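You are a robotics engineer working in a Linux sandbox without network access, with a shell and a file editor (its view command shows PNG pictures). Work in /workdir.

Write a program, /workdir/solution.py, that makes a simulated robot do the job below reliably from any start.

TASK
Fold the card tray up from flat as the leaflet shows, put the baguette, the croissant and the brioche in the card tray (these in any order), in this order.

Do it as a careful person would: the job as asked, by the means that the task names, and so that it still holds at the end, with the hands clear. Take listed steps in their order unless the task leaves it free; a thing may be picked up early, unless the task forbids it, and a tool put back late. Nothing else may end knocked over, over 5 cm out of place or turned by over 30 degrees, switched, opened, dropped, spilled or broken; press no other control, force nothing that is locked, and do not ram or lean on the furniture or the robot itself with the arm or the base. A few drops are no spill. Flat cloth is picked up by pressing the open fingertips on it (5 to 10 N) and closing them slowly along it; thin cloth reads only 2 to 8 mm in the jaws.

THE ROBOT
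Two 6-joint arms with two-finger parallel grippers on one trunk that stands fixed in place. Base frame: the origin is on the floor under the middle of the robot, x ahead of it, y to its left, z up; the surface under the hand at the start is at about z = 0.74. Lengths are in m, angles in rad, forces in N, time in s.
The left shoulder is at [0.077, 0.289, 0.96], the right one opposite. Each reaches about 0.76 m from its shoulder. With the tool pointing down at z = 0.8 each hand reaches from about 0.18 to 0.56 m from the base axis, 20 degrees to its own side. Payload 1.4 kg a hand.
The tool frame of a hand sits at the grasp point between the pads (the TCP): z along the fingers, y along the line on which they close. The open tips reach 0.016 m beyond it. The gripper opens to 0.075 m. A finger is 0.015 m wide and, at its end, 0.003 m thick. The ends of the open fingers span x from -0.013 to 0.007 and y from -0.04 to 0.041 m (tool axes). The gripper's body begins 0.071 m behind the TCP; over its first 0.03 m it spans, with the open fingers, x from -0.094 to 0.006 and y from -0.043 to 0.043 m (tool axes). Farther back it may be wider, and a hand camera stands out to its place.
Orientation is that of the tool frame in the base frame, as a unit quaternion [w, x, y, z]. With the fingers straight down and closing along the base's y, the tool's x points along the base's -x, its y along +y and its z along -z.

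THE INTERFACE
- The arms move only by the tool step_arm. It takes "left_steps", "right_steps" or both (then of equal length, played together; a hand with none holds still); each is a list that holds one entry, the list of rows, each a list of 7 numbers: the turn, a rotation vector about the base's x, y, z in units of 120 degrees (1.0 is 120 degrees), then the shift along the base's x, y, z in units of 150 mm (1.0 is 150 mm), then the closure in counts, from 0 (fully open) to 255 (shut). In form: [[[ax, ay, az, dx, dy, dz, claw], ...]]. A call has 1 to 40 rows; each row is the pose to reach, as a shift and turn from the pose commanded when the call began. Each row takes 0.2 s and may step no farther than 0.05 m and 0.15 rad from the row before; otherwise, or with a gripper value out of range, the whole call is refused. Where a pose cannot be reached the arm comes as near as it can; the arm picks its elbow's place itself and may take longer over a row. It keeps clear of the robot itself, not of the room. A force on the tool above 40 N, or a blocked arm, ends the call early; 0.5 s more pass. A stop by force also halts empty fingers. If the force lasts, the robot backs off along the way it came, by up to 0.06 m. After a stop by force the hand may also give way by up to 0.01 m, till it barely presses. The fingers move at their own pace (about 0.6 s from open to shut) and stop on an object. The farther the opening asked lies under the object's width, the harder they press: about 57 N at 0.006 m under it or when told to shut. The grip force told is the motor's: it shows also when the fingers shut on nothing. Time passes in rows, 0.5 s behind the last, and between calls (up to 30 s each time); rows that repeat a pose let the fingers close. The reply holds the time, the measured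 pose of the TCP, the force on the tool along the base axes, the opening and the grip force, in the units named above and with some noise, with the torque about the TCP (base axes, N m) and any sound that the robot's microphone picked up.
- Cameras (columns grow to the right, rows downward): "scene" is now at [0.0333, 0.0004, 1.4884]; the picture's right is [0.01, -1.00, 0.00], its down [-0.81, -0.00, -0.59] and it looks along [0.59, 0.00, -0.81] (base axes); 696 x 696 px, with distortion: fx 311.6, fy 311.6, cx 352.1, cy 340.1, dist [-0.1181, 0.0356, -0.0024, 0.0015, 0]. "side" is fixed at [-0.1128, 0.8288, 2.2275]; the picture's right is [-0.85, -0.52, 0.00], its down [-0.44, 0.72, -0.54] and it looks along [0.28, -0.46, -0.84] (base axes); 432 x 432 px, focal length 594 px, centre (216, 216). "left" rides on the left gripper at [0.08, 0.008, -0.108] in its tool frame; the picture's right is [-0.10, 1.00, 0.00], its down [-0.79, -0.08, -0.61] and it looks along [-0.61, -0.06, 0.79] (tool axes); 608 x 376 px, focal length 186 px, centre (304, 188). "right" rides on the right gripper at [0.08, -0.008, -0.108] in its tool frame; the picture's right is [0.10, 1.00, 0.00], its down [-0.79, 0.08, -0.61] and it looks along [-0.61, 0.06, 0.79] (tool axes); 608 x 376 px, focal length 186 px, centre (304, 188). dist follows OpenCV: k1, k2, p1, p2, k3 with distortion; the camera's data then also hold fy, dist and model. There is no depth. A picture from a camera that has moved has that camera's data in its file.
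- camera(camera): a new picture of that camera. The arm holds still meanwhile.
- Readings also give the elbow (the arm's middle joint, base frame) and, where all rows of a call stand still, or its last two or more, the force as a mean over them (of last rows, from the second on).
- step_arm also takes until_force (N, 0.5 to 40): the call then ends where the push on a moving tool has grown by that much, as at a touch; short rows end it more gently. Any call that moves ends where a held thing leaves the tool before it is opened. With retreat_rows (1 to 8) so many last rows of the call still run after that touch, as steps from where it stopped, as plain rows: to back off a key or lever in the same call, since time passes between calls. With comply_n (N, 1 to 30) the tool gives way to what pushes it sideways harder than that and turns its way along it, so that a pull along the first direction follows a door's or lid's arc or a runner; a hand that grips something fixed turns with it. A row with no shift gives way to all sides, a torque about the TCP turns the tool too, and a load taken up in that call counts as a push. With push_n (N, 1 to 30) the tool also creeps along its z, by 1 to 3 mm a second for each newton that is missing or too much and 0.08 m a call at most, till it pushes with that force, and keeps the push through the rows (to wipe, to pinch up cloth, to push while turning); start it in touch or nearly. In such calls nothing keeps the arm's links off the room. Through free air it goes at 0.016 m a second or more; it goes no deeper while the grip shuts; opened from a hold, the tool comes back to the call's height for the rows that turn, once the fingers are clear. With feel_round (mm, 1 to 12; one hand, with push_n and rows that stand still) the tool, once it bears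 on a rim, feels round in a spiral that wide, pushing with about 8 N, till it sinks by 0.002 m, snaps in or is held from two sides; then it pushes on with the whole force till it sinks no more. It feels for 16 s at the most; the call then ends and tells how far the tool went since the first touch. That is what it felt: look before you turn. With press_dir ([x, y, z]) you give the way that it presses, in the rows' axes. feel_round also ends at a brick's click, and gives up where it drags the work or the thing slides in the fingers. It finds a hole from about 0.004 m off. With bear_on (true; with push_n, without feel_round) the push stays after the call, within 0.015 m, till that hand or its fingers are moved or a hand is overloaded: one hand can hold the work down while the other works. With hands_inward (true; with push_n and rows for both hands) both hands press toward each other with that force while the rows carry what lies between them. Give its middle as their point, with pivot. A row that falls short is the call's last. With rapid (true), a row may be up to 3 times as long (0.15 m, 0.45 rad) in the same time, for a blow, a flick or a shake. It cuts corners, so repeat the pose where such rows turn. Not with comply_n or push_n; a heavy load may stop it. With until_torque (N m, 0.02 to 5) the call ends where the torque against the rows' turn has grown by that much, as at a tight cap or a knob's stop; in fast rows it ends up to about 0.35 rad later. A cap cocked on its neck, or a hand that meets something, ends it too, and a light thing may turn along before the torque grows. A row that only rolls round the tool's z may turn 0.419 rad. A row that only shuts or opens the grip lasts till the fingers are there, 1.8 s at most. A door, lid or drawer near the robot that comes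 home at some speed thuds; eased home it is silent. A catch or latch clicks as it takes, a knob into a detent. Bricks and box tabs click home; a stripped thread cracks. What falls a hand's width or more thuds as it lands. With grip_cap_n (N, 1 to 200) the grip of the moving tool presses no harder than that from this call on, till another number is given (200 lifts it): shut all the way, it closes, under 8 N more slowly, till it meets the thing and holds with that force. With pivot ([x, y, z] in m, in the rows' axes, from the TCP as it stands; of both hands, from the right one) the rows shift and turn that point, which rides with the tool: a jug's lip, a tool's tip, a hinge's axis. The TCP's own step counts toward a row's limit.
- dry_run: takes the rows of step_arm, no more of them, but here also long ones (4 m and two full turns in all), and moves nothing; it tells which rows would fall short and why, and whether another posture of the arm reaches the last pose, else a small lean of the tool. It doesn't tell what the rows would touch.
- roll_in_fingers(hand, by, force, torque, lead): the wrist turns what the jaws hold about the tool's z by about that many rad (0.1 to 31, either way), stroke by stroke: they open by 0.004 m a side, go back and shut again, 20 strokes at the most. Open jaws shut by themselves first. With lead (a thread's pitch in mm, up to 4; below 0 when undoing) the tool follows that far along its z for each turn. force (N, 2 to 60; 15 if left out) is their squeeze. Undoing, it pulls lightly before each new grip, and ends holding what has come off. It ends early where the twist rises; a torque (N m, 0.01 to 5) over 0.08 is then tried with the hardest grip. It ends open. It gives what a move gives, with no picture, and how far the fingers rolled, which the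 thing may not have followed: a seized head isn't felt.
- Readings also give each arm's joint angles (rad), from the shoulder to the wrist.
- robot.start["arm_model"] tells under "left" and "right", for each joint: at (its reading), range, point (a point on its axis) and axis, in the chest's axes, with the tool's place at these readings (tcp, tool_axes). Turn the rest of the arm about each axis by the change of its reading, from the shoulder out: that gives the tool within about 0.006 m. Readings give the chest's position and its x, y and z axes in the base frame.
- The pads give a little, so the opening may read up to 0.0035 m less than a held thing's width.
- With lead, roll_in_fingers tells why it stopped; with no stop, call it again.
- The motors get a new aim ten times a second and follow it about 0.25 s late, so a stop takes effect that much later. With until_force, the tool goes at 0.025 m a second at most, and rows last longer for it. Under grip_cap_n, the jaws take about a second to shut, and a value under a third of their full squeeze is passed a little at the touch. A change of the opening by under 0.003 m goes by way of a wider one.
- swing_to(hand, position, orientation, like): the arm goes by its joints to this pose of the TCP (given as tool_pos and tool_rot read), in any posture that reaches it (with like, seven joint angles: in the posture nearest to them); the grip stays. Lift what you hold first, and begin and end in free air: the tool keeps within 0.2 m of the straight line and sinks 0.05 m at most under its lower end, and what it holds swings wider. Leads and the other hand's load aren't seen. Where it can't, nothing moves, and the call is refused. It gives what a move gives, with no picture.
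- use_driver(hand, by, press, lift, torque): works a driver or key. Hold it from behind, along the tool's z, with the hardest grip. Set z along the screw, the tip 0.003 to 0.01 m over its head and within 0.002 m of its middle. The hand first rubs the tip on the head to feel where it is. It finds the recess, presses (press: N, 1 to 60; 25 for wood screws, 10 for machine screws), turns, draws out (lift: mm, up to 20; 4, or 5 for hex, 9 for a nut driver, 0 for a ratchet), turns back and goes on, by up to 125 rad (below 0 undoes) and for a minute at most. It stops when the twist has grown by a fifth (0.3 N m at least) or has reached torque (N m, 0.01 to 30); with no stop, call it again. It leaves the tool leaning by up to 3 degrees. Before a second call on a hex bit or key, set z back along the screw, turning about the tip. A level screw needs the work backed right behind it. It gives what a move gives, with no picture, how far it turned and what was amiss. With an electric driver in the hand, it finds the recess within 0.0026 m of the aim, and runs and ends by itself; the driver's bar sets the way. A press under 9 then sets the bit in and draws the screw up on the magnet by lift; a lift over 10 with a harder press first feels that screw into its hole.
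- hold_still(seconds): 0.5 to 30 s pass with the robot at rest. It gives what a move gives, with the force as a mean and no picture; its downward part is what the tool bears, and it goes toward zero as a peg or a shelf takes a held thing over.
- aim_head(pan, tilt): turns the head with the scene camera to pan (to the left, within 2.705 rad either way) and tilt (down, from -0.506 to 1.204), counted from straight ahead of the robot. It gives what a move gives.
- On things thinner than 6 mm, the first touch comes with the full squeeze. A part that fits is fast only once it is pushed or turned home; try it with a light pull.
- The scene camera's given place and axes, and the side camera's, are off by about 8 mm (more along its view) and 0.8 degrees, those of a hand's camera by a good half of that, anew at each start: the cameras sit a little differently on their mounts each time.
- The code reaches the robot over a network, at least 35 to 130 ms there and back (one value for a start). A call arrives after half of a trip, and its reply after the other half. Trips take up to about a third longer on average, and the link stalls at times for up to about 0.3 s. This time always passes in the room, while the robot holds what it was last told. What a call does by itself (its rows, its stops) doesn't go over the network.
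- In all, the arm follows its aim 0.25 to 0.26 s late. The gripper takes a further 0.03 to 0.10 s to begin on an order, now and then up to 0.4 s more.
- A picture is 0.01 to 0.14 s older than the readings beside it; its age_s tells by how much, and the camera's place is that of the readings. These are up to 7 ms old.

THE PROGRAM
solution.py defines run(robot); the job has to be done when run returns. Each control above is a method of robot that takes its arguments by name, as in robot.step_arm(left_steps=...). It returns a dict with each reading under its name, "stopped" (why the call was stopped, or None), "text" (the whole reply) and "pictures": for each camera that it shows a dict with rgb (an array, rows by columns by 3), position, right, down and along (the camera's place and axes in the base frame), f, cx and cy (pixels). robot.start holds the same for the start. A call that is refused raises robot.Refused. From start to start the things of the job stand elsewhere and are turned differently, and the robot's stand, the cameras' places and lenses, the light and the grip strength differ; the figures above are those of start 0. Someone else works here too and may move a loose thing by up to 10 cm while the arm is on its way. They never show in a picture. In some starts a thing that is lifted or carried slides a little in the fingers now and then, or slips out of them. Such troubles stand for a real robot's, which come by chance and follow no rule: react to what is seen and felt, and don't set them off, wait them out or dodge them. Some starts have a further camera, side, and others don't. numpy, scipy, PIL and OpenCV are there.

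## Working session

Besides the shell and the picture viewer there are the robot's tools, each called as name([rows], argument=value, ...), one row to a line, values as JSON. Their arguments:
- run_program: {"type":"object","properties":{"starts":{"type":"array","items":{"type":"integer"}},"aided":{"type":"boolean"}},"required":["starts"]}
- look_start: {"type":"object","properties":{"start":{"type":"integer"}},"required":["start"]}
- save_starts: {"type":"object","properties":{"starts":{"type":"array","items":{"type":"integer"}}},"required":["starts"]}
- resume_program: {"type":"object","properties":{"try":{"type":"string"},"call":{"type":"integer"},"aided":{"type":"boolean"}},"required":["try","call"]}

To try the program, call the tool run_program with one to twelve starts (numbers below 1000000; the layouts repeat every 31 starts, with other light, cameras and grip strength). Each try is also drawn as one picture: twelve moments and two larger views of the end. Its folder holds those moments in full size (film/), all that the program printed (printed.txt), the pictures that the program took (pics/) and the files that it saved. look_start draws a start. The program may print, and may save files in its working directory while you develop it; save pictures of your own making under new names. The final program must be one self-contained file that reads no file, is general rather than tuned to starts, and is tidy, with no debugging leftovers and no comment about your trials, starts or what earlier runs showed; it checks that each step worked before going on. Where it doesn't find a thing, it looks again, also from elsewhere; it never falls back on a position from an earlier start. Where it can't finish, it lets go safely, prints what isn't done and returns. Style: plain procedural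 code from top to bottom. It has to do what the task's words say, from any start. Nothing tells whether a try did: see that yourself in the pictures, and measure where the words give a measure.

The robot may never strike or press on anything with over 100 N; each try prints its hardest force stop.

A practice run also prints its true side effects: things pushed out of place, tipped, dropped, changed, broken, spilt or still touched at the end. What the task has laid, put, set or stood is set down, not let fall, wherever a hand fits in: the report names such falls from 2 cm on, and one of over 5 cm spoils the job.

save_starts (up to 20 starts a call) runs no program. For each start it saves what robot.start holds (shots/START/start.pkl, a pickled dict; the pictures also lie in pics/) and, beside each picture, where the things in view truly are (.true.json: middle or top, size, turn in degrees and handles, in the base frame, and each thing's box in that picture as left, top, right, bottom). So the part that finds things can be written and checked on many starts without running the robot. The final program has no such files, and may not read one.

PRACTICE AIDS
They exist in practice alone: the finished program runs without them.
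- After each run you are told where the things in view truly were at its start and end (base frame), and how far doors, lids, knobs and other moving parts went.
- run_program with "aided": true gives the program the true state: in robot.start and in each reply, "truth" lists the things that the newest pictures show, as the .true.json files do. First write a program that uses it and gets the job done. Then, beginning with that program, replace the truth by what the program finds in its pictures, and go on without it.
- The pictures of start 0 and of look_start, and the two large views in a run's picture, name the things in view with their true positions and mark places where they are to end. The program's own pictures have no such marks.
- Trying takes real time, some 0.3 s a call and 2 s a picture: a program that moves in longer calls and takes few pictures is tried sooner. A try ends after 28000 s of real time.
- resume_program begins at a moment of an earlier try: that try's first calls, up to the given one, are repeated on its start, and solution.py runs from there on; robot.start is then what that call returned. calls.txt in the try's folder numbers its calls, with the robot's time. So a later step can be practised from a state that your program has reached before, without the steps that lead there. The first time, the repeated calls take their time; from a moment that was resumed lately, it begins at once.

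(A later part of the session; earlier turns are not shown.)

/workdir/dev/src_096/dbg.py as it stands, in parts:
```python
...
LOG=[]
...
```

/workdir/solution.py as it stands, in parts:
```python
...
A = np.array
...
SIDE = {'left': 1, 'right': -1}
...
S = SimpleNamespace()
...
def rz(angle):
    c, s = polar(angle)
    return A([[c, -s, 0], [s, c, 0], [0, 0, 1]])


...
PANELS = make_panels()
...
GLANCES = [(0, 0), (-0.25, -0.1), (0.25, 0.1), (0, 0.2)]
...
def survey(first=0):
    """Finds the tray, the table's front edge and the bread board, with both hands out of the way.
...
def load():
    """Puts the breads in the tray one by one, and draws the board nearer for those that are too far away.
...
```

```bash
cd /workdir; sed -n '/^def raise_wall/,/^def fold_wall/p' src/c_fold.py | grep -v '#D'; sed -n '/^def fold_end/,/^def move_board/p' src/c_fold.py | grep -v '#D' | head -60; cat runs/096_start78/pics/302_scene.json | head -c 600; ./b.sh; cat > dev/w48.py <<'EOF'
import sys,json; sys.path.insert(0,'/workdir/dev')
from refit import *
import solution
from PIL import Image
def pic(run,n):
    c=json.load(open('/workdir/runs/%s/pics/%s.json'%(run,n))); c['rgb']=np.array(Image.open('/workdir/runs/%s/pics/%s.png'%(run,n)).convert('RGB')); c['name']=n.split('_')[1]; return c
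def setup(origin,yaw,angles,unsure):
    S.angle={crease[0]:0 for _,creases in PANELS.values() for crease in creases}; S.angle.update(angles); S.unsure=set(unsure); S.loading=False
    S.tray=A([*origin,0.741]),rz(yaw); S.bias=np.zeros(3); S.height={h:0 for h in SIDE}; S.head_turned=False
    class R:
        def aim_head(self,**k): return {}
    S.robot=R(); solution.park=lambda h:0; solution.dump=lambda *a:0; solution.ang=lambda:0; solution.GLANCES[:]=[(0,0)]; solution.TRUTH={}
if __name__=='__main__':
  for n in ('225_scene','302_scene'):
    for far in (0,20,45,60,85):
      for uns in ((),[('ear',1,1)],[('ear',1,1),('wall',1)]):
        setup((0.382,0.181),2,{('wall',-1):85,('wall',1):far},uns); c=pic('096_start78',n); solution.picture=lambda h:dict(c); LOG.clear()
        try: survey(); ok='ok'
        except Trouble: ok='NO'
        print(n,far,len(uns),ok,LOG[0][:80], S.tray[0].round(3))
EOF
timeout 100 python3 dev/w48.py; cp dev/solution_096.py solution.py
```

```text
def raise_wall(a, pose, farthest):
    """Pinches the raised ear by its edges and rolls the wall up by it, till the ear tips flat between the pads.

    Tells whether it did.
    """
    travel('left', [pose(0, -0.012, 0.08, SPREAD, claw_for(SPREAD))])
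    for _ in range(7):
        go('left', [pose(0, -0.012, 0.02, SPREAD, claw_for(SPREAD)), pose(0, -0.012, 0.003, SPREAD)], least=2)
        go('left', [pose(0, 0.003, 0.003, 0.028, claw_for(0.022))], least=7, grip_cap_n=50)
        pinch = 0.003, 0.003, opening('left')
        if opening('left') < 0.027:
            pinch = BY_FACES
            go('left', [pose(0, *pinch, 255)], least=6)
        if opening('left') < 0.0006:
            break
        S.angle['wall', a] = 40
        S.unsure.add(('wall', a))
        go('left', [pose(roll, *pinch, 255, 2) for roll in np.linspace(10, farthest, 4)])
        if flat_in_jaws():
            go('left', [pose(roll, *BY_FACES) for roll in np.linspace(farthest - 10, 0, 4)])
            return True
        go('left', [pose(farthest, -0.008, 0.014, 0.055, claw_for(0.055)),
                    pose(farthest / 2, -0.01, 0.018, 0.055)], least=3)
    go('left', [pose(0, -0.008, up, 0.03, claw_for(0.03)) for up in (0.012, 0.08)], least=3)
    return False


def crease_wall(pose, farthest):
    """Grips a wall by its faces and holds it far over, so that it springs back to upright."""
    go('left', [target(*S.goal['left'], claw_for(0.024))], least=2)
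    go('left', [pose(0, -0.008, 0.01, 0.024)])
    go('left', [pose(0, *BY_FACES, 255)], least=7, grip_cap_n=50)
    if flat_in_jaws():
        go('left', [pose(roll, *BY_FACES, press=2) for roll in np.linspace(10, farthest, 6)])
        keep(S.robot.hold_still(seconds=6))
        go('left', [pose(roll, *BY_FACES) for roll in np.linspace(farthest - 10, -3, 5)])
    if not flat_in_jaws():
        raise Trouble('a long wall is not in the fingers')
    go('left', [pose(-3, -0.015, 0.012, 0.03, claw_for(0.03))], least=3)
    go('left', [pose(0, -0.015, 0.075, 0.03)])


def fold_wall(a):
def fold_end(hand):
    """Rolls the flap at this hand's end over the ears, till its two tabs click into the base."""
    b = SIDE[hand]
    if min(S.angle['ear', 1, b], S.angle['ear', -1, b]) < 70:
        fold_ears(hand)
        survey()
    scoops, rolls = [], []
    for pitch in (0, 10, 20, 30):
        aim = stroke(hand, 1, b, END, 0.005, pointing(hand, 0, pitch))[0]
        scoops.append((pitch / 40, pitch,
                       [aim(0.11, 0.05), aim(0.092, 0, -12, -4), aim(0, 0.064, -3), aim(-0.008, 0.004, 0, -3, 0.007)]))
    for pitch, lean in product((0, 10, 20, 30), (28, 22, 15)):
        aim = stroke(hand, 1, b, END, 0.005, pointing(hand, lean, pitch))[0]
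        rolls.append((pitch / 40 + (28 - lean) / 20, (pitch, lean), [aim(0.07, 0.06), aim(-0.025, 0.036, -1, -8, 0.031)]))
    places = [(abs(u - 0.03) * 8, (0, -b * u)) for u in (0.01, 0.03, 0.05)]
    grip, scoop, roll = plan(hand, holds(OTHER[hand], places, (0, b * 4, -18)), scoops, rolls)
    aim, tip, _ = stroke(hand, 1, b, END, 0.005, pointing(hand, 0, scoop))
    aside(hand)
    hold(OTHER[hand], *grip)
    travel(hand, [aim(0.1, 0.11), aim(0.1, 0.06)])
    locate(hand)
    S.unsure.add(('outer', b))
    for lean in (0, -3, 0, 3) if S.angle['outer', b] == 0 else ():
        S.clicks, S.angle['top', b] = 0, 45
        buckle(hand, *stroke(hand, 1, b, END, 0.005, pointing(hand, lean, scoop)), FLAP, True, KINK, 4)
        if raise_flap(hand, aim):
            S.angle['outer', b] = 45
            break
    if S.angle['outer', b] == 0:
        for a in (1, -1):
            S.angle['ear', a, b] = 68
            S.unsure.add(('ear', a, b))
        raise Trouble('an end flap does not come up; an ear may lie on it')
    for _ in range(3):
        if roll_flap(hand, aim, tip, *roll) and pinch_end(hand, aim):
            break
        go(hand, [aim(tip()[0], 0.1, width=opening(hand))])
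    else:
        raise Trouble('an end does not roll over')
    aside(hand)
    lift_off([OTHER[hand]])
    if S.clicks < 2:
        aside(OTHER[hand])
        press_ridge(hand)
    if S.clicks < 2:
        raise Trouble('the tabs of an end have not clicked home')
    S.angle.update({(name, b): 90 for name in ('outer', 'top', 'inner')})
    S.loading = S.angle['inner', -b] == 90
{"position": [0.0312, 0.0011, 1.486], "right": [0.0146, -0.9999, 0.0], "down": [-0.8265, -0.0121, -0.5628], "along": [0.5628, 0.0082, -0.8266], "f": 333.2, "cx": 352.1, "cy": 340.1, "fy": 333.2, "dist": [-0.1181, 0.0356, -0.0024, 0.0015, 0], "model": "radial", "age_s": 0.12}225_scene 0 0 ok    fit 210 211 0.0 [-0.2 -0.  -0.1] [ 2.2  1.4 -0.2] [0.] [0.393 0.176 0.741]
225_scene 0 1 ok    fit 187 188 0.0 [-0.2 -0.  -0.1] [ 2.3  1.4 -0.2] [2.] [0.393 0.176 0.741]
225_scene 0 2 NO    fit 95 98 0.0 [-0.2 -0.  -0. ] [ 2.3  1.4 -0.2] [0.] [0.382 0.181 0.741]
225_scene 20 0 ok    fit 210 212 0.0 [-0.2 -0.  -0.1] [ 5.2  1.4 -0.2] [-19.   1.] [0.392 0.176 0.741]
225_scene 20 1 ok    fit 186 187 0.0 [-0.2 -0.  -0.1] [ 5.3  1.4 -0.2] [-19.   2.] [0.392 0.176 0.741]
225_scene 20 2 NO    fit 95 98 0.0 [-0.2 -0.  -0. ] [ 4.8  1.4 -0.2] [0. 0.] [0.382 0.181 0.741]
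225_scene 45 0 ok    fit 207 227 0.001 [-0.1 -0.  -0.3] [15.   1.6 -0.2] [19. -0.] [0.393 0.176 0.741]
225_scene 45 1 ok    fit 185 186 0.001 [-0.2 -0.  -0.3] [15.3  1.6 -0.2] [18.  3.] [0.392 0.176 0.741]
225_scene 45 2 NO    fit 95 97 0.0 [-0.2 -0.  -0. ] [14.8  1.6 -0.2] [0. 0.] [0.382 0.181 0.741]
225_scene 60 0 ok    fit 195 212 0.001 [-0.1 -0.   0.6] [20.9  1.6 -0.2] [2. 2.] [0.392 0.176 0.741]
225_scene 60 1 ok    fit 182 183 0.001 [-0.2 -0.   0.7] [20.2  1.6 -0.2] [3. 3.] [0.392 0.176 0.741]
225_scene 60 2 NO    fit 93 96 0.0 [-0.2 -0.   1. ] [19.7  1.7 -0.2] [0. 0.] [0.382 0.181 0.741]
225_scene 85 0 ok    fit 195 214 0.001 [-0.1 -0.1  0.6] [37.8  1.9 -0.2] [-16.  -1.] [0.395 0.176 0.741]
225_scene 85 1 ok    fit 182 187 0.001 [-0.1 -0.   0.7] [38.3  1.9 -0.2] [-18.  -1.] [0.394 0.176 0.741]
225_scene 85 2 NO    fit 93 96 0.0 [-0.2 -0.   1. ] [39.6  2.1 -0.2] [ 0. -0.] [0.382 0.181 0.741]
302_scene 0 0 ok    fit 195 215 0.001 [-0.2  0.   0.1] [ 2.1  0.2 -0.2] [3.] [0.393 0.18  0.741]
302_scene 0 1 ok    fit 169 183 0.001 [-0.2  0.   0.1] [ 2.2  0.2 -0.2] [2.] [0.393 0.18  0.741]
302_scene 0 2 NO    fit 98 102 0.0 [-0.2 -0.  -0. ] [ 9.7  0.2 -0.2] [0.] [0.382 0.181 0.741]
302_scene 20 0 ok    fit 215 218 0.0 [-0.2 -0.  -0.1] [12.4  0.1 -0.3] [8. 0.] [0.385 0.18  0.741]
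302_scene 20 1 ok    fit 184 186 0.001 [-0.2 -0.  -0.1] [11.9  0.2 -0.2] [2. 0.] [0.386 0.18  0.741]
302_scene 20 2 NO    fit 98 102 0.0 [-0.2 -0.  -0. ] [12.2  0.2 -0.2] [0. 0.] [0.382 0.181 0.741]
302_scene 45 0 ok    fit 213 215 0.001 [-0.2 -0.  -1.1] [19.2  0.  -0.2] [-2.  4.] [0.386 0.18  0.741]
302_scene 45 1 ok    fit 184 186 0.001 [-0.2 -0.  -1.1] [19.3  0.1 -0.2] [-2.  4.] [0.386 0.18  0.741]
302_scene 45 2 NO    fit 101 105 0.0 [-0.2 -0.  -1. ] [19.5  0.  -0.2] [0. 4.] [0.382 0.181 0.741]
302_scene 60 0 ok    fit 214 215 0.0 [-0.2 -0.  -1.1] [28.6 -0.1 -0.2] [-13.   0.] [0.386 0.18  0.741]
302_scene 60 1 ok    fit 182 185 0.0 [-0.2 -0.  -1.1] [28.2 -0.1 -0.2] [-12.   0.] [0.387 0.18  0.741]
302_scene 60 2 NO    fit 96 99 0.0 [-0.2 -0.  -1. ] [29.5 -0.1 -0.2] [0. 0.] [0.382 0.181 0.741]
302_scene 85 0 ok    fit 204 212 0.001 [-0.2 -0.1 -1.2] [41.1 -0.4 -0.2] [-23.   4.] [0.391 0.18  0.741]
302_scene 85 1 ok    fit 169 175 0.003 [-0.2 -0.1 -0.9] [32.3 -0.5 -0.2] [-7.  0.] [0.4   0.18  0.741]
302_scene 85 2 NO    fit 97 101 0.0 [-0.2 -0.1 -0.9] [46.6 -0.4 -0.2] [0. 4.] [0.382 0.181 0.741]
```

```bash
cd /workdir && cmp solution.py dev/solution_096.py && echo same && python3 -m py_compile solution.py && wc -l solution.py && grep -n "open(\|np.load\|pickle\|imwrite\|imread\|truth" solution.py | head
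```

```text
same
1697 solution.py
```

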